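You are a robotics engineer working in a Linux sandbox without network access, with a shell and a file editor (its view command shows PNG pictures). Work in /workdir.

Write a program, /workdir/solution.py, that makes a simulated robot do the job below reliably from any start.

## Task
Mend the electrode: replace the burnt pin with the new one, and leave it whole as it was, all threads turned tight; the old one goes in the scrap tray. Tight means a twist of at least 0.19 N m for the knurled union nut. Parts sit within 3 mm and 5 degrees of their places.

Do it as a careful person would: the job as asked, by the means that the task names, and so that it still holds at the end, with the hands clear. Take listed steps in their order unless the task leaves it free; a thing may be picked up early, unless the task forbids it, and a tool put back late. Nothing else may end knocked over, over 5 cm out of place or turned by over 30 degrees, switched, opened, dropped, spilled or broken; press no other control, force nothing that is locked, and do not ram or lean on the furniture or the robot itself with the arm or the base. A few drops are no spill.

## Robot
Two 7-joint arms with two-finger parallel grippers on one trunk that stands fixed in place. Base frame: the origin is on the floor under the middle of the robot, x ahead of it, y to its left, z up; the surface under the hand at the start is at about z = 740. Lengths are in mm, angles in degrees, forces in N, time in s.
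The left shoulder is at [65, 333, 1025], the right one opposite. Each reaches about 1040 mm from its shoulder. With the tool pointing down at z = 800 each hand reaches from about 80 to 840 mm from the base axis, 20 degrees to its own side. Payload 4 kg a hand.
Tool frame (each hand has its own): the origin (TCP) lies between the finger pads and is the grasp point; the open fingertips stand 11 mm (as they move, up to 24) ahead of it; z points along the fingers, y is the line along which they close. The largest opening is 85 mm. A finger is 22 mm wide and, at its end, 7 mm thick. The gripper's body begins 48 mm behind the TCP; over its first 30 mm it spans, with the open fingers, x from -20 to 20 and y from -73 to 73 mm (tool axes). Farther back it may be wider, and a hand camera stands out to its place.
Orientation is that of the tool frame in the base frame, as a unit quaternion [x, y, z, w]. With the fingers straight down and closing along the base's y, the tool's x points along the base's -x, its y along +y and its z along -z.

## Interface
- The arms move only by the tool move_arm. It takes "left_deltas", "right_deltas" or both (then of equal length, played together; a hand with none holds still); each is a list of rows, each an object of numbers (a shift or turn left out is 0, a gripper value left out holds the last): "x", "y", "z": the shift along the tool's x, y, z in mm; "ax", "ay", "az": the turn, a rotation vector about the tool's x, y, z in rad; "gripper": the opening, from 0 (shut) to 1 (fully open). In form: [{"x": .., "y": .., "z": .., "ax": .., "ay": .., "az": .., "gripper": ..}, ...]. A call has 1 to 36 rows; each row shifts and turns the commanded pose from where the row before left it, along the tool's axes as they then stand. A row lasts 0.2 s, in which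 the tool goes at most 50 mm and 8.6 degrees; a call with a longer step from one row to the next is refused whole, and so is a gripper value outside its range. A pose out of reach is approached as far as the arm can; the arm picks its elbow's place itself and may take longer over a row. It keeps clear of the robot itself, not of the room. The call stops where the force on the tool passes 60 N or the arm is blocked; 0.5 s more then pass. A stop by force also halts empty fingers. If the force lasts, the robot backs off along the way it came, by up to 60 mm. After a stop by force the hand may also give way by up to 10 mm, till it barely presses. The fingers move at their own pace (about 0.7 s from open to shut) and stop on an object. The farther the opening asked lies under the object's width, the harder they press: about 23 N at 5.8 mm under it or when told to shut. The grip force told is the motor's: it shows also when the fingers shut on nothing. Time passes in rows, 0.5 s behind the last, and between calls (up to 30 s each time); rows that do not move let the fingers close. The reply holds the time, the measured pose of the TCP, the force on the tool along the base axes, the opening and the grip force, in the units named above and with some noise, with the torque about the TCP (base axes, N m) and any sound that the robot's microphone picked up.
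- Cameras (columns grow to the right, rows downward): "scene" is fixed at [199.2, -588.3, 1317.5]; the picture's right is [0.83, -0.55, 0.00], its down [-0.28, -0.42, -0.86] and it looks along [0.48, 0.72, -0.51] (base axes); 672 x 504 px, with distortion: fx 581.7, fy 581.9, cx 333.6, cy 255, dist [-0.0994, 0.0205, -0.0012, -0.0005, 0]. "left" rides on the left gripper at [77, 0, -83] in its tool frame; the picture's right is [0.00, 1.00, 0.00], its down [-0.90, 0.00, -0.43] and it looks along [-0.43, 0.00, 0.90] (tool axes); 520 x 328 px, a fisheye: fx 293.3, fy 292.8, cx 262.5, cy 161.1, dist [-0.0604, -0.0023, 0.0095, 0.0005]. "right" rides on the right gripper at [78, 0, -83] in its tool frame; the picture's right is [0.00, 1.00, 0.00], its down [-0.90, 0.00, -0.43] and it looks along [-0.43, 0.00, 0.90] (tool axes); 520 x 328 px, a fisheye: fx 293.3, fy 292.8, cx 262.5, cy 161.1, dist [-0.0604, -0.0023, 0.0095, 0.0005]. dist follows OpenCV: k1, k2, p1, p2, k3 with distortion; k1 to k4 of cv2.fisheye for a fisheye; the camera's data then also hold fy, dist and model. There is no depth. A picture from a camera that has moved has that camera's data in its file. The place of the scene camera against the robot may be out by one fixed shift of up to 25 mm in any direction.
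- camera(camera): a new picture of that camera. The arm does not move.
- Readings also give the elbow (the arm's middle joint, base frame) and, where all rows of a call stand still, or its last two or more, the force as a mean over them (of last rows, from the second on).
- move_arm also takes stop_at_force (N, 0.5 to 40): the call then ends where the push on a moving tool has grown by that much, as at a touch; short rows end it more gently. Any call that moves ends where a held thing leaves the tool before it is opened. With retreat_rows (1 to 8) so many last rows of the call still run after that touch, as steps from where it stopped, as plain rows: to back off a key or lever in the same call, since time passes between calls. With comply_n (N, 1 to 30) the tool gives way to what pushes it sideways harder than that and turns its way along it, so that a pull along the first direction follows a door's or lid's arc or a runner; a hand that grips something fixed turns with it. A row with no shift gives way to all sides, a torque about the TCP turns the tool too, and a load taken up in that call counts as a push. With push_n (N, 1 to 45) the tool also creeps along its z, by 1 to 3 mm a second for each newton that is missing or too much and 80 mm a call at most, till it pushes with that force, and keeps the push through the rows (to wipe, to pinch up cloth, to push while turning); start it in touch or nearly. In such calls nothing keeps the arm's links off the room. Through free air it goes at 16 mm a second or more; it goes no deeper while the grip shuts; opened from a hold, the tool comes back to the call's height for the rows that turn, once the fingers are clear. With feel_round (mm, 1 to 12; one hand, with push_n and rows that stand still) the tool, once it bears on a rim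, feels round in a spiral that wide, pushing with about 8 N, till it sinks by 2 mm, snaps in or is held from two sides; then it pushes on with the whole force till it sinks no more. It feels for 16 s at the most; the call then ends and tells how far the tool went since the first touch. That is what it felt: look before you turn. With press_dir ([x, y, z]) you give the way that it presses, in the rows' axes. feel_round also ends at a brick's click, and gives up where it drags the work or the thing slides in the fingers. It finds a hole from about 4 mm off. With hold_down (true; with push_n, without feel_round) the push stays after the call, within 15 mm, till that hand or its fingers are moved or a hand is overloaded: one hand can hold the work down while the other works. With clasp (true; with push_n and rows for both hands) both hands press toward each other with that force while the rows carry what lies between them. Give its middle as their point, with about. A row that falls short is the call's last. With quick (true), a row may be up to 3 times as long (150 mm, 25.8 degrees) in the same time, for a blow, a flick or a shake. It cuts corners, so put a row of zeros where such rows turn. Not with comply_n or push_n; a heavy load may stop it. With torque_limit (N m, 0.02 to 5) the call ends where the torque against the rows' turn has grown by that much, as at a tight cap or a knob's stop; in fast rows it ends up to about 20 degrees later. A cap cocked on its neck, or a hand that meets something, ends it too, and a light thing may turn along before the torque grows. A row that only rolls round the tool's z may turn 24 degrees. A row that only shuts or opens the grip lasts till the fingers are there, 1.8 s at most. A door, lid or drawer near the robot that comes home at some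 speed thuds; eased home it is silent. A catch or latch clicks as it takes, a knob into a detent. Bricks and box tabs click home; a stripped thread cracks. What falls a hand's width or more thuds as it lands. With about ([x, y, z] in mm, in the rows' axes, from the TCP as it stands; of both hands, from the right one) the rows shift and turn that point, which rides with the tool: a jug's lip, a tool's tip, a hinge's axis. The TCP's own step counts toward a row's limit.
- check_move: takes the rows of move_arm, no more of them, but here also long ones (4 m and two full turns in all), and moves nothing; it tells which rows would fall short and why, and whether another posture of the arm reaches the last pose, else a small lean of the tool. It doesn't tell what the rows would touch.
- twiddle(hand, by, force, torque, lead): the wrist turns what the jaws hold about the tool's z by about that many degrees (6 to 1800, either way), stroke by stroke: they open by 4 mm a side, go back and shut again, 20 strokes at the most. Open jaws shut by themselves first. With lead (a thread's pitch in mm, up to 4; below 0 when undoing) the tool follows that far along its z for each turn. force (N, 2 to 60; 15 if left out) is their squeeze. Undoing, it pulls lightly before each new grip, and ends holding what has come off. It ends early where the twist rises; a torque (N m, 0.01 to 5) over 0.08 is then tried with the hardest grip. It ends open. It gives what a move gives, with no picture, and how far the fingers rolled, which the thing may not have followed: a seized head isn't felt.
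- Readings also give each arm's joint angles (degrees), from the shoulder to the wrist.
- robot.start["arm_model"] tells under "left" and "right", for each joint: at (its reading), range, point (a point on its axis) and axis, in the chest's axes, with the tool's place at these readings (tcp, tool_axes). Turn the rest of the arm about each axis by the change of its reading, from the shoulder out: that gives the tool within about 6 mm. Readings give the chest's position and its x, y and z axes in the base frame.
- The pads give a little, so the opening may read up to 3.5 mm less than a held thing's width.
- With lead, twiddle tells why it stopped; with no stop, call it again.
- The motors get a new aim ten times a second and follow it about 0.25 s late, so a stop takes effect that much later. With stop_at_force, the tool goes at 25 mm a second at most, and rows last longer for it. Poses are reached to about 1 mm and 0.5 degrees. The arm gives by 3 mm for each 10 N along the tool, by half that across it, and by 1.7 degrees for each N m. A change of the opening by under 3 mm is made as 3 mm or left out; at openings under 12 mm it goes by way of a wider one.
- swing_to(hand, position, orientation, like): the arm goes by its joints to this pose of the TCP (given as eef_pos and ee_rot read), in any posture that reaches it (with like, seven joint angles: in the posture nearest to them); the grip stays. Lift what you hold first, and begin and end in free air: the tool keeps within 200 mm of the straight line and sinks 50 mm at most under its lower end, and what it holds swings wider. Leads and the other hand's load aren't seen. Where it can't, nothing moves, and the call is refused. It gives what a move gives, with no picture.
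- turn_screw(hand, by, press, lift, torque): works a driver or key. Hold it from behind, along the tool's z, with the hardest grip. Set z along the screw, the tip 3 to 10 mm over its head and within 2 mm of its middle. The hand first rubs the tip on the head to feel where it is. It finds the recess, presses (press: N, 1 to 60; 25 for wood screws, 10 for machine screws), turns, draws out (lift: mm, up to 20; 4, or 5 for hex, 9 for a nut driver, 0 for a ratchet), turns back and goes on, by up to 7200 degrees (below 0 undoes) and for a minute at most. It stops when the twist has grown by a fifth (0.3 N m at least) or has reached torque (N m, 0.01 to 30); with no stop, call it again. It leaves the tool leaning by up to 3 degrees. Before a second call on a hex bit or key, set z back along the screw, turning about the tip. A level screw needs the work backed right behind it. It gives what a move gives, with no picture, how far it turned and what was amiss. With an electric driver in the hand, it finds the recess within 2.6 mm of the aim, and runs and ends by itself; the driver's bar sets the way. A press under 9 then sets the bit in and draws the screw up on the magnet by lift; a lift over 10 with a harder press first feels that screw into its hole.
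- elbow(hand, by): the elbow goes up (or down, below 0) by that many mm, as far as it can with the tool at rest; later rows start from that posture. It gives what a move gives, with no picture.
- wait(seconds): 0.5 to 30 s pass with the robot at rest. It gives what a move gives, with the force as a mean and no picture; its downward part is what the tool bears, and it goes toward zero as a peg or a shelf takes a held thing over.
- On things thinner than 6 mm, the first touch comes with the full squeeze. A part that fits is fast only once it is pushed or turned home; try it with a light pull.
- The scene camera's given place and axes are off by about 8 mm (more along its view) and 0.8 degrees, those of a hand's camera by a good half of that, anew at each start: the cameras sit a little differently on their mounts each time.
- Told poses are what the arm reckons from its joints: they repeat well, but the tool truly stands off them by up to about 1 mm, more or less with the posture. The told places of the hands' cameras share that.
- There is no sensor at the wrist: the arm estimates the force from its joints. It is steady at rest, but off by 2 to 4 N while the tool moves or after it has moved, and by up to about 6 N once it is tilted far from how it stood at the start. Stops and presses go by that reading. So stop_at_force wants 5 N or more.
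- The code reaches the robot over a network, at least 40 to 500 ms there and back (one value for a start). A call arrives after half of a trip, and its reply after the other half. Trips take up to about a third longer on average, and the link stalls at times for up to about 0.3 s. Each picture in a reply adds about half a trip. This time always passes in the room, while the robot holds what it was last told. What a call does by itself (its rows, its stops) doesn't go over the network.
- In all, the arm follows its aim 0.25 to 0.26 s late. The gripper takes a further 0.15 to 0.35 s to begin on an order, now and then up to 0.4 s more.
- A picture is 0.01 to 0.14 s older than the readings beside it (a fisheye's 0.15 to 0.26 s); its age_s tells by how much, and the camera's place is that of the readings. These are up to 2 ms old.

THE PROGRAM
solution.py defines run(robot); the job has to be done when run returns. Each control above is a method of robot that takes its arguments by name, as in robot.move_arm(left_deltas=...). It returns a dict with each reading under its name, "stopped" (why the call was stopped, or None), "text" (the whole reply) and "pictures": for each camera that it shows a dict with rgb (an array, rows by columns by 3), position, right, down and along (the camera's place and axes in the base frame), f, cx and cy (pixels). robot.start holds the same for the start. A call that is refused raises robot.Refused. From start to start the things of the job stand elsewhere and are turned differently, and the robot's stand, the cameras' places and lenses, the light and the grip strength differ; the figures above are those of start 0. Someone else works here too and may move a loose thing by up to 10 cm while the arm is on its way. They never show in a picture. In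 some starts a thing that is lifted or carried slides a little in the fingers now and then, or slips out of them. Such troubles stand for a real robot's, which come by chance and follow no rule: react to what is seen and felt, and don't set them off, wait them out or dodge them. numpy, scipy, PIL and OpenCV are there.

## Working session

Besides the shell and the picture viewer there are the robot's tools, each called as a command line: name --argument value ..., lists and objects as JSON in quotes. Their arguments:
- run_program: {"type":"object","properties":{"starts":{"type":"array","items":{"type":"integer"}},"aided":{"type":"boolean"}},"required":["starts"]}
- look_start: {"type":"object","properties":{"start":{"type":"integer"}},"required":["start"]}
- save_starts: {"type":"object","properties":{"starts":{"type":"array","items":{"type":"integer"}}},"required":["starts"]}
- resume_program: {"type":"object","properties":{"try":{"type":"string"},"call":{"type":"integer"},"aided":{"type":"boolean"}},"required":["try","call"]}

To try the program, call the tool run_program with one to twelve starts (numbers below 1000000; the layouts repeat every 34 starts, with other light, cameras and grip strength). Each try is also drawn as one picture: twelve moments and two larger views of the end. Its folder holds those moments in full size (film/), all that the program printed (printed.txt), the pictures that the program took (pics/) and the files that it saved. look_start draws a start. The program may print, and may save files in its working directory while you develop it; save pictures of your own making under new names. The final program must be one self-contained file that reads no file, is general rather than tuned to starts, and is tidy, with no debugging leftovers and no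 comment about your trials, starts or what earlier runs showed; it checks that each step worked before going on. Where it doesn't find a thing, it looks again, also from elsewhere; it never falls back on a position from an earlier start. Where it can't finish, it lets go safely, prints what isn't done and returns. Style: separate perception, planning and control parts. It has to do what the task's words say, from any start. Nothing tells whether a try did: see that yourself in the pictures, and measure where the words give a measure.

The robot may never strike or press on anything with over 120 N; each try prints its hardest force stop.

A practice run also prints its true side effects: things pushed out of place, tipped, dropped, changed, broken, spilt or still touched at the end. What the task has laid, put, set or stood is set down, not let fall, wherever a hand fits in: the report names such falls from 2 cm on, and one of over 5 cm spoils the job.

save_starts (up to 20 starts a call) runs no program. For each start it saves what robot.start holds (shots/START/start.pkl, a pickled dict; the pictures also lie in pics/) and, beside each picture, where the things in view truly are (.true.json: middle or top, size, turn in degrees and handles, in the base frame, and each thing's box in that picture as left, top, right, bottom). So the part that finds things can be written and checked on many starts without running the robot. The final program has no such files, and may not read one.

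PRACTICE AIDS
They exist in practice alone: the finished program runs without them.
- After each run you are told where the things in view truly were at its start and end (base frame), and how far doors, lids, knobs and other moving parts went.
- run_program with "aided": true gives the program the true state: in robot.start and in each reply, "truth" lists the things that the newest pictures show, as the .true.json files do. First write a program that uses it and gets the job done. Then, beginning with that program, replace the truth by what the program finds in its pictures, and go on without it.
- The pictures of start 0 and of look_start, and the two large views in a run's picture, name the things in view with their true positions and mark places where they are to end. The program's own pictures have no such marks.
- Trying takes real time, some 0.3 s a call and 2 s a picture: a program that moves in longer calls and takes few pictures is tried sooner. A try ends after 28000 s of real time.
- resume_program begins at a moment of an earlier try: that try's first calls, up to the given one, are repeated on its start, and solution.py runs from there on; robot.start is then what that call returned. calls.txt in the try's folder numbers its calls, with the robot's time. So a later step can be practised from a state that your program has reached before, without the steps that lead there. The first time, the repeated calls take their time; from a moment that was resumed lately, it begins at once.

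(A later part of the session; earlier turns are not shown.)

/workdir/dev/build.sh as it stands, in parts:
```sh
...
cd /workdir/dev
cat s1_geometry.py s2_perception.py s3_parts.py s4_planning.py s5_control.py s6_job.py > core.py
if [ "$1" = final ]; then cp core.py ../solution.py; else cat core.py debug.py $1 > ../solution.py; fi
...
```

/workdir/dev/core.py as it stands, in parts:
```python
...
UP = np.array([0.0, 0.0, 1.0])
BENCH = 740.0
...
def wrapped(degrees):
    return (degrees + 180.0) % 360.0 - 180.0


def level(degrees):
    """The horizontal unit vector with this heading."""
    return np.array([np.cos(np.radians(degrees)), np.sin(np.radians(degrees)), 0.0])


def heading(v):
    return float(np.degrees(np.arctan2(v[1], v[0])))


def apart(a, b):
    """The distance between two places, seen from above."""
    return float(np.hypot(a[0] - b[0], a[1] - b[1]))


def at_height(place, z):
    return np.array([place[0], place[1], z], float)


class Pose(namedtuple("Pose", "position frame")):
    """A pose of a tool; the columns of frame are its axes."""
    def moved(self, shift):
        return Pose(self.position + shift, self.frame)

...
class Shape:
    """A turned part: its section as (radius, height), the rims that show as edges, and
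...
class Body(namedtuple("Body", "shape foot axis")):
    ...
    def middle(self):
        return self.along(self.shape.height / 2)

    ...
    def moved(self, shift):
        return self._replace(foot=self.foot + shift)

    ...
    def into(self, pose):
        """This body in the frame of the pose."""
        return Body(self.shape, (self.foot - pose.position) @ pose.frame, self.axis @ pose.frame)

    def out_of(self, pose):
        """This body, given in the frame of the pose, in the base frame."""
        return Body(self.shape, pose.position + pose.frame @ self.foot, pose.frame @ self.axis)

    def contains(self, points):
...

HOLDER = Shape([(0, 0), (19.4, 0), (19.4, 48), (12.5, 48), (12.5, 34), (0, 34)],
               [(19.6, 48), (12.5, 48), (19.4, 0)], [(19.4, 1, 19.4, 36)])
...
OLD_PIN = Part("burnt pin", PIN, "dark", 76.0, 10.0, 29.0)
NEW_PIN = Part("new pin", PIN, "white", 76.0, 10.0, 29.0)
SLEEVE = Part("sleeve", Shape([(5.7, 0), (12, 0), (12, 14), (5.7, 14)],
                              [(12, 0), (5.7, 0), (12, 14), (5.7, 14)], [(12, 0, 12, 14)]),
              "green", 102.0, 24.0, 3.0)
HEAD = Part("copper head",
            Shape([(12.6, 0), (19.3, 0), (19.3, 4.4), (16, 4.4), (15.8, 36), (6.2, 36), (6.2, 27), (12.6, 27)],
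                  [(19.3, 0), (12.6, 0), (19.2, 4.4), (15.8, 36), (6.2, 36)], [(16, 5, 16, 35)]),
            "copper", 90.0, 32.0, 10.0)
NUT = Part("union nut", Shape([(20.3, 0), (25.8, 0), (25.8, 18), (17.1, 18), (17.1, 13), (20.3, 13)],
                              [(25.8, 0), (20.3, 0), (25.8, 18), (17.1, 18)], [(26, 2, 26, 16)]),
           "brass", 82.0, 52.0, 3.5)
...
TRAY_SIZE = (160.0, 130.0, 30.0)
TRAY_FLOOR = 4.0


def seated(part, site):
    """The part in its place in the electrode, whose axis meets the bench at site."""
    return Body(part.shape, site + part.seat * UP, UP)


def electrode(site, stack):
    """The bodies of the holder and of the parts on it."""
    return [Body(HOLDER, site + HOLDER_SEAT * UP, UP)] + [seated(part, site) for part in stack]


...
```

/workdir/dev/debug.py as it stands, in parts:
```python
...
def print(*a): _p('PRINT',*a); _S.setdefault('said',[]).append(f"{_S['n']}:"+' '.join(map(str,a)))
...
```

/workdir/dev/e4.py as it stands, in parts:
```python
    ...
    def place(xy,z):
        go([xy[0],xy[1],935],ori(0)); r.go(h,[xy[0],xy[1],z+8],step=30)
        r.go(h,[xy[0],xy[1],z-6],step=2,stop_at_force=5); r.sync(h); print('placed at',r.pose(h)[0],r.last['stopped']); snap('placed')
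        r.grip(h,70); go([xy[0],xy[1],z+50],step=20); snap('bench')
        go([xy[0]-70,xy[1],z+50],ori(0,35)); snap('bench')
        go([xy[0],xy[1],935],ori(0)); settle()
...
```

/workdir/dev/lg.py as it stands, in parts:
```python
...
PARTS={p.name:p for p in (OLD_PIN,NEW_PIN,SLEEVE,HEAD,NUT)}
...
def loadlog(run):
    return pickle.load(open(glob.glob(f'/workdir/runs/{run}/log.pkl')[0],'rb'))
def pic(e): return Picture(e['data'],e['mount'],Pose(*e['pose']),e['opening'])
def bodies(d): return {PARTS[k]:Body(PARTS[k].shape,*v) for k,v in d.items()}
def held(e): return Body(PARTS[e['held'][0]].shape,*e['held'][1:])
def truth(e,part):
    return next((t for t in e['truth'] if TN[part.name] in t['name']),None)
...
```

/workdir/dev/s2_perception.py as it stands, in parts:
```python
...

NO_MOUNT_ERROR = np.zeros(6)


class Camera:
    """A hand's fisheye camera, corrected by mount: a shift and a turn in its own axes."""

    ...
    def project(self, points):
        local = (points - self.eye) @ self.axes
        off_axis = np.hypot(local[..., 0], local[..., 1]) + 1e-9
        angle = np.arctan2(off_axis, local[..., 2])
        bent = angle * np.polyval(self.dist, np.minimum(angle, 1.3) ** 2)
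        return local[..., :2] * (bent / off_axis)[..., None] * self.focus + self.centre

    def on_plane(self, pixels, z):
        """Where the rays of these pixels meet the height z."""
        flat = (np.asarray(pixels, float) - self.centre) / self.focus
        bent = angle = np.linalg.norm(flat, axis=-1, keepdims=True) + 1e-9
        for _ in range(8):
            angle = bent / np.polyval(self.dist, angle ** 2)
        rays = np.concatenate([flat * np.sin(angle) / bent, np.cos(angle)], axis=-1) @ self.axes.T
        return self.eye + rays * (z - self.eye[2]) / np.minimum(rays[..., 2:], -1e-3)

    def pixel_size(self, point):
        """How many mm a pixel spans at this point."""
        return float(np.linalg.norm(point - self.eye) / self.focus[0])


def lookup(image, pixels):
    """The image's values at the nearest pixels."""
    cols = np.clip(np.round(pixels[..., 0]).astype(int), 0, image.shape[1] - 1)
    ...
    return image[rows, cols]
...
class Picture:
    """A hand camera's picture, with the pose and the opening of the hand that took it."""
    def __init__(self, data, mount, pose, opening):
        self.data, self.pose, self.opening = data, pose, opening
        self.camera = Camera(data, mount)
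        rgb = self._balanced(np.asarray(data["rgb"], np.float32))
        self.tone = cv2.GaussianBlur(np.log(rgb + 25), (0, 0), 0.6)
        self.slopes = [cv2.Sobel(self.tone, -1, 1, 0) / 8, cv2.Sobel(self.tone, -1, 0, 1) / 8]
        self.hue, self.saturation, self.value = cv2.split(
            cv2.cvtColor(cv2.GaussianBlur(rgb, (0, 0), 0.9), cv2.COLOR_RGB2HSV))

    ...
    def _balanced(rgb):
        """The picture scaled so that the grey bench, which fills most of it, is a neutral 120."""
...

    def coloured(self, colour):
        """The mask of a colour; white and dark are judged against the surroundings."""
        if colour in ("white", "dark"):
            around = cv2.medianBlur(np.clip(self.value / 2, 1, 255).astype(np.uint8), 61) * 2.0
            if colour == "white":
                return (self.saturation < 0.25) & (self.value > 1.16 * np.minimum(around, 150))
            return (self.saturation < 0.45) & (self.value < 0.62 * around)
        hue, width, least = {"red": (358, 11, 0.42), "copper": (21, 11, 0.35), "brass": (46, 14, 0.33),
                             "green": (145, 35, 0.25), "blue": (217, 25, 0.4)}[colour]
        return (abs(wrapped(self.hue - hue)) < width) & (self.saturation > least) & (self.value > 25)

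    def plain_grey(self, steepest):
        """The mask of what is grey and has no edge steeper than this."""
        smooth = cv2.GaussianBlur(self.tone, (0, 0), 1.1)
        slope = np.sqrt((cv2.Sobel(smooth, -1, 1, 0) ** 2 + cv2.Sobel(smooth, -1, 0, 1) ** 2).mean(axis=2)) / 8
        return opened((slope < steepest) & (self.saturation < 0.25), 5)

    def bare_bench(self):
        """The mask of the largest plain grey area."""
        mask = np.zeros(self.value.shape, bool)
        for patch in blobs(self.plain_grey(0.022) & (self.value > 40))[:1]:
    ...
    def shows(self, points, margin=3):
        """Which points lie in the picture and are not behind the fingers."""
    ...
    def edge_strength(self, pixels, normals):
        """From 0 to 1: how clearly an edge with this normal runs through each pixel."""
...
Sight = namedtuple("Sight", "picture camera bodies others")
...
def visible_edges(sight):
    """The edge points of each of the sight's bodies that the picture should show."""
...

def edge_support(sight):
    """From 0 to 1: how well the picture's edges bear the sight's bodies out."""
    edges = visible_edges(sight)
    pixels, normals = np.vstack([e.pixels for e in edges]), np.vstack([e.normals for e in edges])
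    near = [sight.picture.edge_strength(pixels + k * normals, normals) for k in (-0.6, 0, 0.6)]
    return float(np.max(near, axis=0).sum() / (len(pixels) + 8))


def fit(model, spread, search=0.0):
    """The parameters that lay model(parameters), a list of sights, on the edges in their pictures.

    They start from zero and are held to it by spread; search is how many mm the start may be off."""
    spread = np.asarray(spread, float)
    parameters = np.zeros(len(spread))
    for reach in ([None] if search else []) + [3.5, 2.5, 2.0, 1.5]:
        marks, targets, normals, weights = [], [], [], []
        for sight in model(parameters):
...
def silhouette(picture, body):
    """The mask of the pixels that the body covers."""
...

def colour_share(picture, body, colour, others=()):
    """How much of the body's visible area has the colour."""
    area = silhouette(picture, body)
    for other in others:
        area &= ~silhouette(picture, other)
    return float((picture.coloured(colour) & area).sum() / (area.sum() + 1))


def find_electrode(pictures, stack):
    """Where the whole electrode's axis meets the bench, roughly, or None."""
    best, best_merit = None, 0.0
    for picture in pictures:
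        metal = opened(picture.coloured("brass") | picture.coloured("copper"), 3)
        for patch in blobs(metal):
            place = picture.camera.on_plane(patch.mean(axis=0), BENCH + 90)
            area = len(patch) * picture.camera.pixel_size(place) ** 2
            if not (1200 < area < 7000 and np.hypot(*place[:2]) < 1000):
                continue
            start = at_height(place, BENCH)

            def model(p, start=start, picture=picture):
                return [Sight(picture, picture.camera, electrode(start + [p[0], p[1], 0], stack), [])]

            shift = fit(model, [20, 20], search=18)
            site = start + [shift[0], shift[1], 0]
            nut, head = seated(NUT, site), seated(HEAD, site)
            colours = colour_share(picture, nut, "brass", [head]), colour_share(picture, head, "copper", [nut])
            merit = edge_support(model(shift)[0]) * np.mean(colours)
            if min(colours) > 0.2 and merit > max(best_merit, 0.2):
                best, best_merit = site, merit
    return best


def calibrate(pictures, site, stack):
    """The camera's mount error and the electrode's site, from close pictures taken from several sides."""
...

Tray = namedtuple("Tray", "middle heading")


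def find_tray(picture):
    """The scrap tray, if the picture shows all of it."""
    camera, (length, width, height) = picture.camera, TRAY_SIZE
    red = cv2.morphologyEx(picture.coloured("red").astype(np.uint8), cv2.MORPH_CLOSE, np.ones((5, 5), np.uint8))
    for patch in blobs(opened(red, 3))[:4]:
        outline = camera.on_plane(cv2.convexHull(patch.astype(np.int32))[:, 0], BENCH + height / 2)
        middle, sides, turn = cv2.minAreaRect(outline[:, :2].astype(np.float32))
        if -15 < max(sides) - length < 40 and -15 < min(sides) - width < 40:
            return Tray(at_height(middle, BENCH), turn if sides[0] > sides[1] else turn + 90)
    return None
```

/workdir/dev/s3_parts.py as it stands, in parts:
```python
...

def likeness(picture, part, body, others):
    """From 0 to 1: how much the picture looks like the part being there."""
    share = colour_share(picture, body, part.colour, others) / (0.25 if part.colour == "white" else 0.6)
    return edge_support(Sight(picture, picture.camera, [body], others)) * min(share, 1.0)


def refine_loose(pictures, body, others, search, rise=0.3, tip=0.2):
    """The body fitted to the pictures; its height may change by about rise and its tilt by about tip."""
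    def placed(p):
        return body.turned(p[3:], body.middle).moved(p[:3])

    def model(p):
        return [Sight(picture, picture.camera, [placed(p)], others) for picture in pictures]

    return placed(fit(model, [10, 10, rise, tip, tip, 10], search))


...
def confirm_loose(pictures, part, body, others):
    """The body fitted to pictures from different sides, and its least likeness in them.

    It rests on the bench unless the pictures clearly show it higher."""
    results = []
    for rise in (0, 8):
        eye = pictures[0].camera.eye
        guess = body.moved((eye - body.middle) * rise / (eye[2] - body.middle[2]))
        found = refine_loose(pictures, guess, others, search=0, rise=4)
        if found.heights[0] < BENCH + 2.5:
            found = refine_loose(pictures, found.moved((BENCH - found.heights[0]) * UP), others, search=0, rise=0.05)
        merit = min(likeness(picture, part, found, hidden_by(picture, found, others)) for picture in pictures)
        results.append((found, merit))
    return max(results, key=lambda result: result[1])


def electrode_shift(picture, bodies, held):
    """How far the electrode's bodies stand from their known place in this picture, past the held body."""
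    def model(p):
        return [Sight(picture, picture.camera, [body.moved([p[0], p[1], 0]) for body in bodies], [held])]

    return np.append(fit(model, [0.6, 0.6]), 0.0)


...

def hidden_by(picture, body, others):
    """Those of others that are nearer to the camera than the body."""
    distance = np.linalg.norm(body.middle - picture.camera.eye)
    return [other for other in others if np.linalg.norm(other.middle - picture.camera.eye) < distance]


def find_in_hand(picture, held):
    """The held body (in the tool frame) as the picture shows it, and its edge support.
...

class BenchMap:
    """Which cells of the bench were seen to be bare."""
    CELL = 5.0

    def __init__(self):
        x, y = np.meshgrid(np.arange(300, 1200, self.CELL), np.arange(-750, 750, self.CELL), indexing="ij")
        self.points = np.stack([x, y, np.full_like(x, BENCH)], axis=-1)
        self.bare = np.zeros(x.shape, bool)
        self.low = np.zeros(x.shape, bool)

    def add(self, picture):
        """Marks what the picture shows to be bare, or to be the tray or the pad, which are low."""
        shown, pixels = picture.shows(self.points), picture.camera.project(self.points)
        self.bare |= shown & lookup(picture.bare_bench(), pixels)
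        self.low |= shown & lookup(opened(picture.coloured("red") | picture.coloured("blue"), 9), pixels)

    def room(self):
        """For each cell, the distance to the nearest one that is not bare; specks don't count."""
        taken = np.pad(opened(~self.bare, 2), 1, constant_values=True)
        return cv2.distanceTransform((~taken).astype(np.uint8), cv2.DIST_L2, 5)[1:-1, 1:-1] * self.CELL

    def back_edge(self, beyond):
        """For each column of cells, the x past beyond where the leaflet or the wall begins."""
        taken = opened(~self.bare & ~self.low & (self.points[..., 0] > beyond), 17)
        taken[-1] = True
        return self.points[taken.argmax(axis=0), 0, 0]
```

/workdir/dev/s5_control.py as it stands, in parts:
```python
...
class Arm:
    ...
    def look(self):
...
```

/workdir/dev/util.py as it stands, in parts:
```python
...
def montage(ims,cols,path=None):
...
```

View /workdir/pics/a.png

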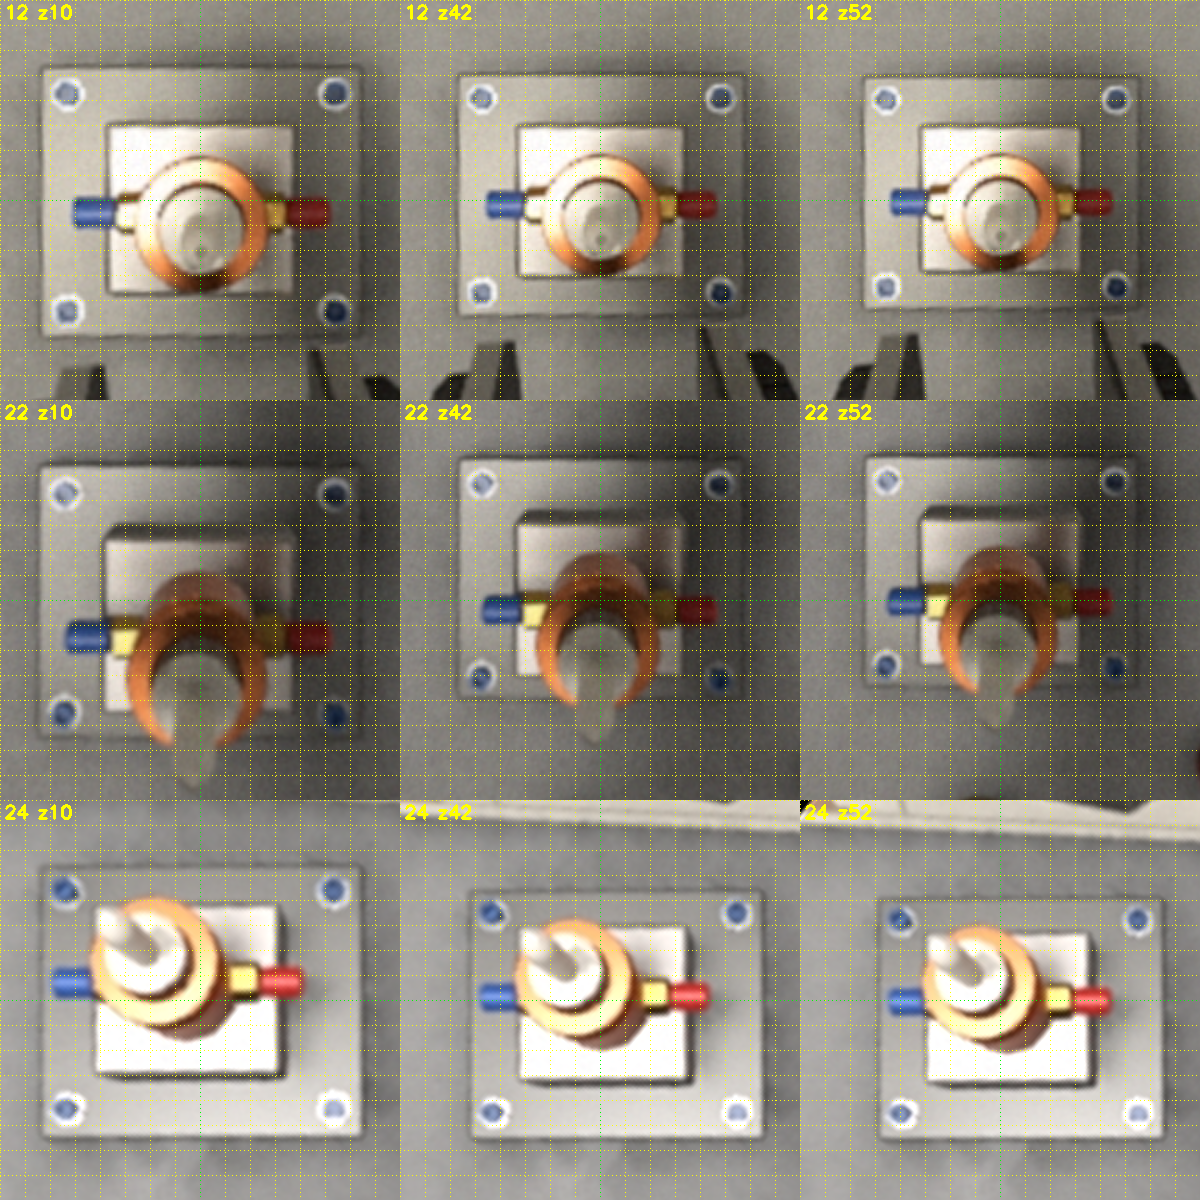

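```bash
cd /workdir/dev; mkdir -p old1 && cp s?_*.py debug.py old1/ && python3 - <<'E'
def sub(f,a,b):
    s=open(f).read()
    assert s.count(a)==1,(f,a,s.count(a))
    open(f,'w').write(s.replace(a,b))
def cut(f,a,b,new):
    s=open(f).read(); i=s.index(a); j=s.index(b,i) if b else len(s)
    open(f,'w').write(s[:i]+new+s[j:])
g='s1_geometry.py'
sub(g,'''HOLDER = Shape(''','''class Box(namedtuple("Box", "middle heading size")):
    """A box that stands on the bench, with its length along heading."""

    @property
    def top(self):
        return BENCH + self.size[2]

    def inset(self, points):
        """How far inside its outline the points lie, seen from above."""
        offset = points - self.middle
        return np.minimum(*(self.size[k] / 2 - abs(offset @ level(self.heading + 90 * k)) for k in (0, 1)))

    def grid(self, spacing):
        """Points that cover it, seen from above, each in the middle of a cell of about this size."""
        steps = [np.linspace(spacing - side, side - spacing, int(side / spacing) + 1) / 2 for side in self.size[:2]]
        return np.array([self.middle + a * level(self.heading) + b * level(self.heading + 90)
                         for a in steps[0] for b in steps[1]])


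HOLDER = Shape(''')
sub(g,'''TRAY_FLOOR = 4.0
''','''TRAY_FLOOR = 4.0
PLATE_SIZE = (130.0, 110.0, 10.0)
BLOCK_SIZE = (66.0, 60.0, 42.0)
FITTINGS_SIZE = (90.0, 12.0, 58.0)


def slack(part):
    """How far the part can slide down between the pads and still be held."""
    return min(part.shape.height - part.hold, 24.0)
''')
p='s2_perception.py'
sub(p,'''        """The mask of a colour; white and dark are judged against the surroundings."""
''','''        """The mask of a colour; white and dark are judged against the surroundings."""
        if colour == "pale":
            return (self.saturation < 0.3) & (self.value > 60)
''')
cut(p,'def edge_support','def fit(','''def edge_support(sight):
    """From 0 to 1: how much of the edges of the sight's bodies the picture shows, faintly or clearly."""
    edges = visible_edges(sight)
    pixels, normals = np.vstack([e.pixels for e in edges]), np.vstack([e.normals for e in edges])
    strength = np.max([sight.picture.edge_strength(pixels + k * normals, normals) for k in (-0.6, 0, 0.6)], axis=0)
    return float((strength ** 2 / (strength ** 2 + 0.06)).sum() / (len(pixels) + 8))


''')
sub(p,'''Tray = namedtuple("Tray", "middle heading")


''','''def find_fittings(pictures, site):
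    """The heading of the hose fittings, and so of the block and the plate under the electrode."""
    ways = np.array([level(turn) for turn in range(0, 360, 3)])
    votes = np.zeros(len(ways))
    for picture in pictures:
        for colour, out in (("red", 38), ("blue", -38)):
            votes += lookup(picture.coloured(colour), picture.camera.project(site + 52 * UP + out * ways))
    return heading(votes ** 3 @ ways)


''')
sub(p,"return Tray(at_height(middle, BENCH), turn if sides[0] > sides[1] else turn + 90)","return Box(at_height(middle, BENCH), turn if sides[0] > sides[1] else turn + 90, TRAY_SIZE)")
q='s3_parts.py'
cut(q,'def likeness','def refine_loose','''def likeness(picture, part, body, others):
    """From 0 to 1: how much the picture looks like the part being there; in a shadow, white is only pale."""
    colour = "pale" if part.colour == "white" else part.colour
    share = colour_share(picture, body, colour, hidden_by(picture, body, others))
    return edge_support(Sight(picture, picture.camera, [body], others)) * min(share / 0.6, 1.0)


''')
cut(q,'def electrode_shift','class BenchMap','''def electrode_shift(picture, bodies, others):
    """How far the electrode's bodies stand from their known place in this picture, past the others."""
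    def model(p):
        return [Sight(picture, picture.camera, [body.moved([p[0], p[1], 0]) for body in bodies], others)]

    return np.append(fit(model, [0.6, 0.6]), 0.0)


def spot_is_free(picture, place, radius, colour, others):
    """Whether the picture shows, past the others, only bare bench or a floor of this colour round the place."""
    steps = np.arange(-radius, radius + 1, 3.0)
    points = place + np.array([(x, y, 0) for x in steps for y in steps if np.hypot(x, y) <= radius])
    pixels = picture.camera.project(points)
    hidden = np.any([silhouette(picture, other) for other in others], axis=0).astype(np.uint8)
    seen = picture.shows(points) & (lookup(cv2.dilate(hidden, np.ones((21, 21), np.uint8)), pixels) == 0)
    floor = picture.plain_grey(0.045) if colour is None else picture.coloured(colour)
    return (seen & ~lookup(floor, pixels)).sum() < 0.15 * seen.sum() + 3


def best_height(picture, body, rises, others):
    """How far over its supposed place the picture shows the body, trying from these rises."""
    def sight(rise):
        return Sight(picture, picture.camera, [body.moved(rise * UP)], others)

    rise = max(rises, key=lambda rise: edge_support(sight(rise)) - 0.002 * abs(rise))
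    return rise + fit(lambda p: [sight(rise + p[0])], [1.5])[0]


def find_on_electrode(picture, part, seat, others):
    """The part's body at or over its seat on the electrode, and its likeness."""
    shift = electrode_shift(picture, others, [seat])
    seat, others = seat.moved(shift), [other.moved(shift) for other in others]
    body = seat.moved(best_height(picture, seat, np.arange(0, 16, 1.0), others) * UP)
    body = body.moved(fit(lambda p: [Sight(picture, picture.camera, [body.moved(p)], others)], [0.15, 0.15, 0.3]))
    return body.moved(-shift), likeness(picture, part, body, others)


def slide_in_hand(picture, part, held):
    """How far the held body (in the tool frame) has slid down between the pads."""
    return -best_height(picture, held.out_of(picture.pose), -np.arange(0, slack(part) + 2), [])


def centred_in_hand(picture, held):
    """The held body, which has not slid, with the small sideways offset that the picture shows."""
    body = held.out_of(picture.pose)
    shift = fit(lambda p: [Sight(picture, picture.camera, [body.moved([p[0], p[1], 0])], [])], [0.25, 0.25])
    return body.moved([shift[0], shift[1], 0]).into(picture.pose)


''')
sub(q,'''def likeness(''','''def hidden_by(picture, body, others):
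    """Those of others that are nearer to the camera than the body."""
    distance = np.linalg.norm(body.middle - picture.camera.eye)
    return [other for other in others if np.linalg.norm(other.middle - picture.camera.eye) < distance]


def likeness(''')
sub(q,"likeness(picture, part, found, hidden_by(picture, found, others))","likeness(picture, part, found, others)")
E
cat > t13.py <<'E'
from lg import *
import os,collections
S=collections.defaultdict(list)
order=[OLD_PIN,SLEEVE,HEAD,NUT]
for run in [os.path.basename(r) for pre in sys.argv[1:] for r in sorted(glob.glob(f'/workdir/runs/{pre}*'))] if (sys:=__import__('sys')) else 0:
    L=loadlog(run); cal=[]
    for i,e in enumerate(L['pics']):
        if e['tag'].startswith('true_camera'): cal.append(e)
        if e['tag'].startswith('spot_on_electrode'):
            part=PARTS[e['tag'].split(':')[1]]; p=pic(e); t=truth(e,part); site=e['site']; st=bodies(e['stack'])
            others=electrode(site,[])+[b for q,b in st.items() if q is not part]
            b,m=find_on_electrode(p,part,seated(part,site),others)
            if t and apart(t['centre'],site)<3 and t['centre'][2]-seated(part,site).middle[2]<15: S[part.name].append((round(m,2),round(b.middle[2]-t['centre'][2],1),run[9:],i))
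            else: S['gone '+part.name].append((round(m,2),0,run[9:],i))
            nxt={OLD_PIN:SLEEVE,NEW_PIN:SLEEVE,SLEEVE:HEAD,HEAD:NUT}.get(part)
            if nxt and nxt not in st: S['absent '+nxt.name].append((round(find_on_electrode(p,nxt,seated(nxt,site),others+[b])[1],2),0,run[9:],i))
            if part is OLD_PIN: S['new for old'].append((round(find_on_electrode(p,NEW_PIN,seated(part,site),others)[1],2),0,run[9:],i))
        if e['held'] and (t:=truth(e,PARTS[e['held'][0]])) and e['held'][2][2]<-0.75:
            part=PARTS[e['held'][0]]; p=pic(e); h=held(e); s=slide_in_hand(p,part,h); true=h.out_of(p.pose).middle[2]-t['centre'][2]
            S['slide '+part.name].append((round(s-true,1),round(true,1),run[9:],i))
    if len(cal)>=8:
        ps=[Picture(c['data'],L['pics'][-1]['mount'] if L['pics'][-1]['side']==c['side'] else NO_MOUNT_ERROR,Pose(*c['pose']),c['opening']) for c in cal[-4:]]
        S['cal'].append((round(calibrate(ps,L['site'],order)[2],2),round(find_fittings(ps,L['site'])),run[9:],0))
for k,v in sorted(S.items()):
    v.sort(); f=lambda x:f'{x[0]}/{x[1]}@{x[2]}:{x[3]}'
    print(k,len(v),'|',*map(f,v[:3]),'| med',v[len(v)//2][0],'|',*map(f,v[-3:]),'| 2nd',min(x[1] for x in v),max(x[1] for x in v))
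E
cat s1_geometry.py s2_perception.py s3_parts.py > core.py; time python3 t13.py 011 009
```

```text
absent copper head 20 | 0.22/0@12:20 0.39/0@17:20 0.4/0@12:78 | med 0.49 | 0.55/0@0:38 0.55/0@22:20 0.72/0@2:60 | 2nd 0 0
absent sleeve 19 | 0.0/0@0:24 0.0/0@0:33 0.0/0@10:24 | med 0.0 | 0.0/0@33:44 0.0/0@4:24 0.0/0@4:33 | 2nd 0 0
absent union nut 17 | 0.0/0@26:16 0.01/0@17:16 0.03/0@10:16 | med 0.07 | 0.14/0@33:55 0.14/0@4:16 0.16/0@33:16 | 2nd 0 0
burnt pin 10 | 0.71/-0.8@17:24 0.72/-1.1@4:24 0.73/-2.4@22:24 | med 0.74 | 0.75/3.5@12:44 0.76/-0.4@26:24 0.77/-0.5@33:24 | 2nd -2.4 3.5
cal 11 | 0.68/-90@24:0 0.72/-90@2:0 0.75/-90@12:0 | med 0.8 | 0.81/-90@0:0 0.81/-90@22:0 0.81/-90@4:0 | 2nd -94 -90
copper head 16 | 0.79/0.1@0:43 0.8/0.9@26:16 0.8/1.4@22:16 | med 0.82 | 0.84/-1.6@0:16 0.84/-0.5@10:16 0.84/-0.1@17:16 | 2nd -1.6 4.9
gone copper head 1 | 0.49/0@24:17 | med 0.49 | 0.49/0@24:17 | 2nd 0 0
gone union nut 2 | 0.0/0@33:59 0.02/0@33:83 | med 0.02 | 0.0/0@33:59 0.02/0@33:83 | 2nd 0 0
new for old 10 | 0.0/0@10:24 0.0/0@17:24 0.0/0@22:24 | med 0.01 | 0.01/0@24:25 0.01/0@26:24 0.02/0@33:24 | 2nd 0 0
new pin 9 | 0.66/-1.0@4:33 0.67/-0.8@24:34 0.67/1.3@10:33 | med 0.71 | 0.76/0.2@12:53 0.76/0.4@2:53 0.76/0.9@17:33 | 2nd -1.3 1.3
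sleeve 20 | 0.15/-1.3@12:78 0.27/-0.1@2:20 0.32/-1.2@12:20 | med 0.63 | 0.74/0.7@26:20 0.78/0.4@2:40 0.81/0.1@33:20 | 2nd -1.5 1.1
slide burnt pin 16 | -14.7/14.2@26:29 -14.2/14.9@26:32 -11.2/15.0@26:31 | med -1.1 | 0.8/-3.0@22:26 0.9/-1.2@10:26 1.1/-1.7@17:26 | 2nd -3.0 20.8
slide copper head 16 | -2.3/3.4@24:18 -0.8/1.0@10:42 -0.5/-1.5@12:17 | med 0.3 | 0.9/-0.2@22:17 1.2/-2.0@4:17 1.7/-2.3@0:17 | 2nd -2.3 3.6
slide new pin 14 | -2.0/-0.1@2:52 -1.5/2.9@33:35 -0.9/0.1@10:32 | med 0.1 | 2.1/-2.3@33:43 6.8/1.2@33:33 22.6/0.6@33:32 | 2nd -2.3 2.9
slide sleeve 17 | -0.7/-0.2@26:21 -0.6/-1.8@10:21 -0.6/0.1@17:21 | med 0.3 | 0.6/-0.1@0:37 1.6/-2.2@22:21 1.7/-1.6@4:21 | 2nd -2.2 6.5
slide union nut 28 | -1.6/0.2@10:13 -0.9/-0.4@33:13 -0.7/0.2@2:69 | med 0.9 | 1.8/-1.4@0:55 2.0/-1.3@0:13 2.1/-1.5@0:61 | 2nd -2.0 0.2
union nut 12 | 0.51/-0.9@12:12 0.7/-0.9@0:70 0.73/-0.3@22:12 | med 0.78 | 0.8/-0.2@4:12 0.83/0.4@24:12 0.84/-0.2@33:12 | 2nd -0.9 1.8
real	0m28.322s
user	0m27.248s
sys	0m0.361s
```

```bash
cd /workdir/dev; cat > ed.py <<'E'
def sub(f,a,b):
    s=open(f).read()
    assert s.count(a)==1,(f,a,s.count(a))
    open(f,'w').write(s.replace(a,b))
def cut(f,a,b,new):
    s=open(f).read(); i=s.index(a); j=s.index(b,i) if b else len(s)
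    open(f,'w').write(s[:i]+new+s[j:])
g,p,q,pl,c,j='s1_geometry.py s2_perception.py s3_parts.py s4_planning.py s5_control.py s6_job.py'.split()
E
python3 - <<'E'
from ed import *
cut(p,'    def on_plane','    def pixel_size','''    def rays(self, pixels):
        """The directions in which these pixels look."""
        flat = (np.asarray(pixels, float) - self.centre) / self.focus
        bent = angle = np.linalg.norm(flat, axis=-1, keepdims=True) + 1e-9
        for _ in range(8):
            angle = bent / np.polyval(self.dist, angle ** 2)
        return np.concatenate([flat * np.sin(angle) / bent, np.cos(angle)], axis=-1) @ self.axes.T

    def on_plane(self, pixels, z):
        """Where the rays of these pixels meet the height z."""
        rays = self.rays(pixels)
        return self.eye + rays * (z - self.eye[2]) / np.minimum(rays[..., 2:], -1e-3)

''')
cut(p,'def colour_share','def find_electrode','''def colour_share(picture, body, colour, others):
    """How much of the body has the colour, leaving out glare and what the fingers or the others hide."""
    pixels = np.argwhere(silhouette(picture, body))[:, ::-1]
    pixels = pixels[::1 + len(pixels) // 300]
    depths = np.linalg.norm(body.middle - picture.camera.eye) + np.arange(-90, 36, 1.5)
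    points = picture.camera.eye + picture.camera.rays(pixels)[:, None] * depths[:, None]
    inside = body.contains(points)
    before = inside.cumsum(axis=1) == 0
    seen = inside.any(axis=1) & ~lookup(picture.glare, pixels)
    seen &= picture.shows(points[np.arange(len(points)), inside.argmax(axis=1)])
    for other in others:
        seen &= ~(other.contains(points) & before).any(axis=1)
    return float(lookup(picture.coloured(colour), pixels[seen]).sum() / (seen.sum() + 3))


''')
sub(p,'''        rgb = self._balanced(np.asarray(data["rgb"], np.float32))
''','''        rgb = self._balanced(np.asarray(data["rgb"], np.float32))
        self.glare = np.asarray(data["rgb"])[..., :2].min(axis=2) > 240
''')
sub(p,'"green": (145, 35, 0.25)','"green": (140, 40, 0.17)')
cut(q,'def hidden_by','def refine_loose','''def likeness(picture, part, body, others):
    """From 0 to 1: how much the picture looks like the part being there; in a shadow, white is only pale."""
    share = colour_share(picture, body, "pale" if part.colour == "white" else part.colour, others)
    return edge_support(Sight(picture, picture.camera, [body], others)) * min(share / 0.8, 1.0) ** 2


''')
cut(q,'def best_height','def centred_in_hand','''def best_rise(picture, part, body, rises, others):
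    """How far over its supposed place the picture shows the part's body, trying these rises."""
    def sight(rise):
        return Sight(picture, picture.camera, [body.moved(rise * UP)], others)

    rises = sorted(rises, key=lambda rise: 0.002 * abs(rise) - edge_support(sight(rise)))[:8]
    rise = max(rises, key=lambda rise: likeness(picture, part, body.moved(rise * UP), others) - 0.002 * abs(rise))
    return rise + fit(lambda p: [sight(rise + p[0])], [1.5])[0]


def find_on_electrode(picture, part, seat, others):
    """The part's body at or over its seat on the electrode, and its likeness."""
    shift = electrode_shift(picture, others, [seat])
    seat, others = seat.moved(shift), [other.moved(shift) for other in others]
    body = seat.moved(best_rise(picture, part, seat, np.arange(0, 16, 1.0), others) * UP)
    body = body.moved(fit(lambda p: [Sight(picture, picture.camera, [body.moved(p)], others)], [0.15, 0.15, 0.3]))
    return body.moved(-shift), likeness(picture, part, body, others)


def slide_in_hand(picture, part, held):
    """How far the held body (in the tool frame) has slid down between the pads."""
    return -best_rise(picture, part, held.out_of(picture.pose), -np.arange(0, slack(part) + 2), [])


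''')
E
cat s1_geometry.py s2_perception.py s3_parts.py > core.py; time python3 t13.py 011 009
```

```text
absent copper head 20 | 0.06/0@12:20 0.07/0@17:20 0.07/0@17:38 | med 0.1 | 0.23/0@2:40 0.23/0@2:58 0.23/0@2:60 | 2nd 0 0
absent sleeve 19 | 0.0/0@0:24 0.0/0@0:33 0.0/0@10:24 | med 0.0 | 0.0/0@33:44 0.0/0@4:24 0.0/0@4:33 | 2nd 0 0
absent union nut 17 | 0.0/0@0:16 0.0/0@0:43 0.0/0@10:16 | med 0.0 | 0.01/0@33:16 0.01/0@33:55 0.01/0@4:16 | 2nd 0 0
burnt pin 10 | 0.47/-0.0@2:44 0.63/-1.1@4:24 0.68/-2.4@22:24 | med 0.73 | 0.75/-0.6@24:25 0.76/-0.4@26:24 0.77/-0.5@33:24 | 2nd -2.4 0.7
cal 11 | 0.68/-90@24:0 0.72/-90@2:0 0.75/-90@12:0 | med 0.8 | 0.81/-90@0:0 0.81/-90@22:0 0.81/-90@4:0 | 2nd -94 -90
copper head 16 | 0.73/-0.5@12:16 0.79/0.1@0:43 0.8/0.9@26:16 | med 0.82 | 0.84/-1.6@0:16 0.84/-0.5@10:16 0.84/-0.1@17:16 | 2nd -1.6 4.9
gone copper head 1 | 0.49/0@24:17 | med 0.49 | 0.49/0@24:17 | 2nd 0 0
gone union nut 2 | 0.0/0@33:59 0.0/0@33:83 | med 0.0 | 0.0/0@33:59 0.0/0@33:83 | 2nd 0 0
new for old 10 | 0.0/0@0:24 0.0/0@10:24 0.0/0@12:44 | med 0.0 | 0.0/0@26:24 0.0/0@33:24 0.0/0@4:24 | 2nd 0 0
new pin 9 | 0.66/-1.0@4:33 0.67/-0.8@24:34 0.67/1.3@10:33 | med 0.71 | 0.76/0.2@12:53 0.76/0.4@2:53 0.76/0.9@17:33 | 2nd -1.3 1.3
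sleeve 20 | 0.34/0.4@12:78 0.4/-0.1@2:20 0.43/0.6@12:58 | med 0.74 | 0.8/-0.6@0:20 0.8/0.4@2:40 0.81/0.1@33:20 | 2nd -1.5 0.8
slide burnt pin 16 | -14.7/14.2@26:29 -14.2/14.9@26:32 -11.3/14.7@26:27 | med -1.1 | 0.8/-3.0@22:26 0.9/-1.2@10:26 1.6/-1.7@17:26 | 2nd -3.0 20.8
slide copper head 16 | -2.3/3.4@24:18 -0.8/1.0@10:42 -0.5/-1.5@12:17 | med 0.3 | 0.9/-0.2@22:17 1.2/-2.0@4:17 1.7/-2.3@0:17 | 2nd -2.3 3.6
slide new pin 14 | -2.0/-0.1@2:52 -1.7/0.6@33:32 -1.5/2.9@33:35 | med -0.2 | 1.0/0.5@33:34 2.1/-2.3@33:43 6.8/1.2@33:33 | 2nd -2.3 2.9
slide sleeve 17 | -0.7/-0.2@26:21 -0.6/-1.8@10:21 -0.6/0.4@10:37 | med 0.3 | 0.7/6.5@2:59 1.6/-2.2@22:21 1.8/-1.6@4:21 | 2nd -2.2 6.5
slide union nut 28 | -1.6/0.2@10:13 -0.9/-0.4@33:13 -0.7/0.2@2:69 | med 0.9 | 1.8/-1.4@0:55 2.0/-1.3@0:13 2.1/-1.5@0:61 | 2nd -2.0 0.2
union nut 12 | 0.16/0.7@12:12 0.24/-1.3@22:12 0.33/0.4@17:12 | med 0.51 | 0.8/-0.2@4:12 0.83/0.4@24:12 0.84/-0.2@33:12 | 2nd -1.3 1.3
real	0m45.509s
user	0m43.997s
sys	0m0.394s
```

```bash
cd /workdir/dev; cat > t14.py <<'E'
from lg import *
import os,collections
def seenpix(picture, body, others):
    pixels = np.argwhere(silhouette(picture, body))[:, ::-1]
    pixels = pixels[::1 + len(pixels) // 300]
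    depths = np.linalg.norm(body.middle - picture.camera.eye) + np.arange(-90, 36, 1.5)
    points = picture.camera.eye + picture.camera.rays(pixels)[:, None] * depths[:, None]
    inside = body.contains(points); before = inside.cumsum(axis=1) == 0
    seen = inside.any(axis=1)&picture.shows(points[np.arange(len(points)), inside.argmax(axis=1)])
    for other in others: seen &= ~(other.contains(points) & before).any(axis=1)
    return pixels[seen]
ims=[]
for run,i,part in [('011_start12',12,NUT),('011_start22',12,NUT),('011_start17',12,NUT),('011_start4',12,NUT),('011_start12',78,SLEEVE),('011_start2',20,SLEEVE),('011_start2',44,OLD_PIN),('011_start12',16,HEAD)]:
    e=loadlog(run)['pics'][i]; p=pic(e); others=electrode(e['site'],[])+[b for q,b in bodies(e['stack']).items() if q is not part]
    b=seated(part,e['site']); px=seenpix(p,b,others)
    print(run,part.name,len(px),'share %.2f'%colour_share(p,b,part.colour,others),*[(n,np.round(np.percentile(lookup(a,px),[5,25,50,75,95]),k).tolist()) for n,a,k in(('h',p.hue.astype(float),0),('s',p.saturation.astype(float),2),('v',p.value.astype(float),0))],'glare %.2f'%lookup(p.glare,px).mean())
    c_=p.camera.project(b.middle).astype(int); im=e['data']['rgb'].copy(); m=im.copy(); m[p.coloured(part.colour)]=(255,0,255); m[p.glare]=(0,255,255)
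    ims.append(np.vstack([cv2.resize(x[max(c_[1]-60,0):c_[1]+60,c_[0]-60:c_[0]+60],(180,180)) for x in(im,m)]))
montage(ims,8,'../pics/a.png')
E
python3 t14.py
```

```text
011_start12 union nut 124 share 0.37 ('h', [32.0, 40.0, 63.0, 226.0, 234.0]) ('s', [0.01, 0.06, 0.09, 0.56, 0.63]) ('v', [169.0, 195.0, 217.0, 229.0, 234.0]) glare 0.00
011_start22 union nut 131 share 0.46 ('h', [25.0, 29.0, 32.0, 34.0, 39.0]) ('s', [0.34, 0.56, 0.67, 0.79, 0.89]) ('v', [54.0, 71.0, 82.0, 108.0, 165.0]) glare 0.00
011_start17 union nut 126 share 0.52 ('h', [25.0, 28.0, 33.0, 37.0, 49.0]) ('s', [0.42, 0.54, 0.64, 0.78, 0.89]) ('v', [62.0, 72.0, 81.0, 117.0, 189.0]) glare 0.00
011_start4 union nut 132 share 0.91 ('h', [33.0, 37.0, 38.0, 38.0, 39.0]) ('s', [0.44, 0.58, 0.61, 0.63, 0.65]) ('v', [76.0, 111.0, 154.0, 168.0, 201.0]) glare 0.00
011_start12 sleeve 182 share 0.52 ('h', [25.0, 80.0, 102.0, 116.0, 127.0]) ('s', [0.2, 0.25, 0.27, 0.3, 0.58]) ('v', [77.0, 84.0, 100.0, 115.0, 140.0]) glare 0.00
011_start2 sleeve 200 share 0.52 ('h', [48.0, 81.0, 102.0, 117.0, 128.0]) ('s', [0.22, 0.24, 0.27, 0.29, 0.36]) ('v', [44.0, 56.0, 62.0, 78.0, 85.0]) glare 0.00
011_start2 burnt pin 234 share 0.63 ('h', [15.0, 17.0, 19.0, 22.0, 24.0]) ('s', [0.32, 0.37, 0.41, 0.48, 0.63]) ('v', [34.0, 38.0, 43.0, 57.0, 84.0]) glare 0.00
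011_start12 copper head 248 share 0.74 ('h', [20.0, 22.0, 24.0, 37.0, 91.0]) ('s', [0.03, 0.14, 0.49, 0.65, 0.69]) ('v', [106.0, 160.0, 189.0, 210.0, 215.0]) glare 0.19
```

View /workdir/pics/a.png

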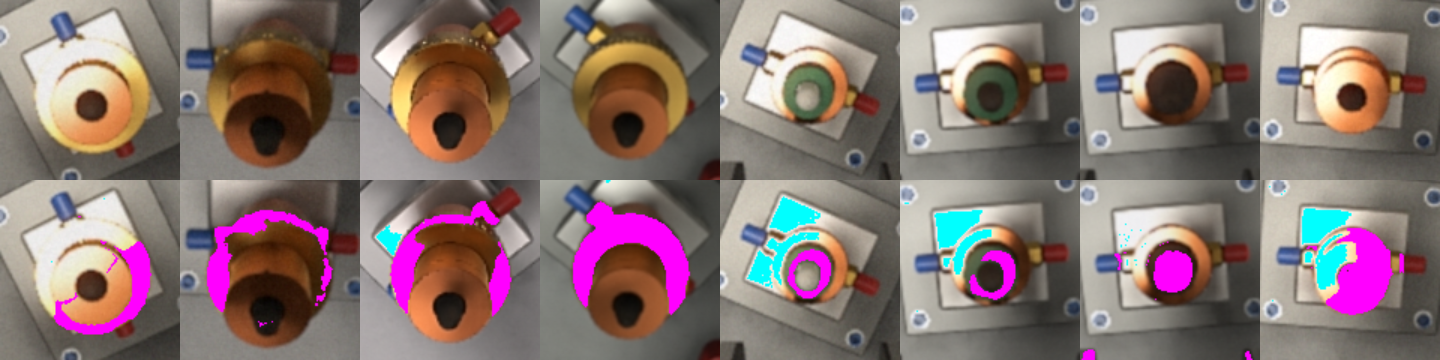

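```bash
cd /workdir/dev; python3 - <<'E'
from ed import *
cut(p,'    def coloured','    def plain_grey','''    def coloured(self, colour):
        """The mask of what clearly has the colour; white and dark are judged against the surroundings."""
        if colour in ("white", "dark"):
            around = cv2.medianBlur(np.clip(self.value / 2, 1, 255).astype(np.uint8), 61) * 2.0
            if colour == "white":
                return (self.saturation < 0.25) & (self.value > 1.16 * np.minimum(around, 150))
            return (self.saturation < 0.45) & (self.value < 0.62 * around)
        hue, width, least = HUES[colour]
        return (abs(wrapped(self.hue - hue)) < width) & (self.saturation > least) & (self.value > 25)

    def may_be(self, colour):
        """The mask of what may have the colour, allowing for shadows and for light from the copper."""
        if colour == "white":
            return (self.saturation < 0.3) & (self.value > 60)
        if colour == "dark":
            return (self.saturation < 0.65) & (self.value < 80)
        hue, width, least = HUES[colour]
        return (abs(wrapped(self.hue - hue)) < 1.45 * width) & (self.saturation > 0.6 * least)

''')
sub(p,'''NO_MOUNT_ERROR = np.zeros(6)
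''','''NO_MOUNT_ERROR = np.zeros(6)
# For each colour: its hue, how far that may be off, and its least saturation.
HUES = {"red": (358, 11, 0.42), "copper": (21, 11, 0.35), "brass": (46, 14, 0.33), "green": (135, 50, 0.2),
        "blue": (217, 25, 0.4)}
''')
sub(p,'''        self.glare = np.asarray(data["rgb"])[..., :2].min(axis=2) > 240
''','''        self.glare = (rgb > np.maximum(0.9 * rgb.max(axis=(0, 1)), 160))[..., :2].all(axis=2)
''')
sub(p,'"""How much of the body has the colour,','"""How much of the body may have the colour,')
sub(p,'lookup(picture.coloured(colour), pixels[seen])','lookup(picture.may_be(colour), pixels[seen])')
sub(q,'''being there; in a shadow, white is only pale."""
    share = colour_share(picture, body, "pale" if part.colour == "white" else part.colour, others)''','''being there."""
    share = colour_share(picture, body, part.colour, others)''')
E
cat s1_geometry.py s2_perception.py s3_parts.py > core.py; time python3 t13.py 011 009 | grep -v "^slide\|^cal"
```

```text
absent copper head 20 | 0.09/0@17:20 0.11/0@17:38 0.11/0@33:20 | med 0.14 | 0.27/0@2:58 0.28/0@2:40 0.28/0@2:60 | 2nd 0 0
absent sleeve 19 | 0.0/0@0:24 0.0/0@0:33 0.0/0@10:24 | med 0.0 | 0.0/0@33:44 0.0/0@4:24 0.0/0@4:33 | 2nd 0 0
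absent union nut 17 | 0.0/0@10:16 0.0/0@17:16 0.0/0@26:16 | med 0.01 | 0.02/0@10:43 0.02/0@17:43 0.02/0@33:16 | 2nd 0 0
burnt pin 10 | 0.71/-0.8@17:24 0.72/-1.1@4:24 0.73/-2.4@22:24 | med 0.74 | 0.75/3.5@12:44 0.76/-0.4@26:24 0.77/-0.5@33:24 | 2nd -2.4 3.5
copper head 16 | 0.79/0.1@0:43 0.8/0.9@26:16 0.8/1.4@22:16 | med 0.82 | 0.84/-1.6@0:16 0.84/-0.5@10:16 0.84/-0.1@17:16 | 2nd -1.6 4.9
gone copper head 1 | 0.49/0@24:17 | med 0.49 | 0.49/0@24:17 | 2nd 0 0
gone union nut 2 | 0.0/0@33:59 0.0/0@33:83 | med 0.0 | 0.0/0@33:59 0.0/0@33:83 | 2nd 0 0
new for old 10 | 0.0/0@0:24 0.0/0@10:24 0.0/0@12:44 | med 0.0 | 0.0/0@26:24 0.0/0@33:24 0.0/0@4:24 | 2nd 0 0
new pin 9 | 0.66/-1.0@4:33 0.67/-0.8@24:34 0.67/1.3@10:33 | med 0.71 | 0.76/0.2@12:53 0.76/0.4@2:53 0.76/0.9@17:33 | 2nd -1.3 1.3
sleeve 20 | 0.73/-0.5@33:49 0.74/-0.1@17:20 0.74/0.3@17:38 | med 0.79 | 0.81/-1.0@12:40 0.81/0.1@33:20 0.81/0.3@2:60 | 2nd -1.5 1.1
union nut 12 | 0.7/-0.9@0:70 0.73/-0.9@12:12 0.75/-0.7@26:12 | med 0.79 | 0.81/0.9@10:12 0.83/0.4@24:12 0.84/-0.2@33:12 | 2nd -0.9 1.8
real	0m43.081s
user	0m42.435s
sys	0m0.240s
```

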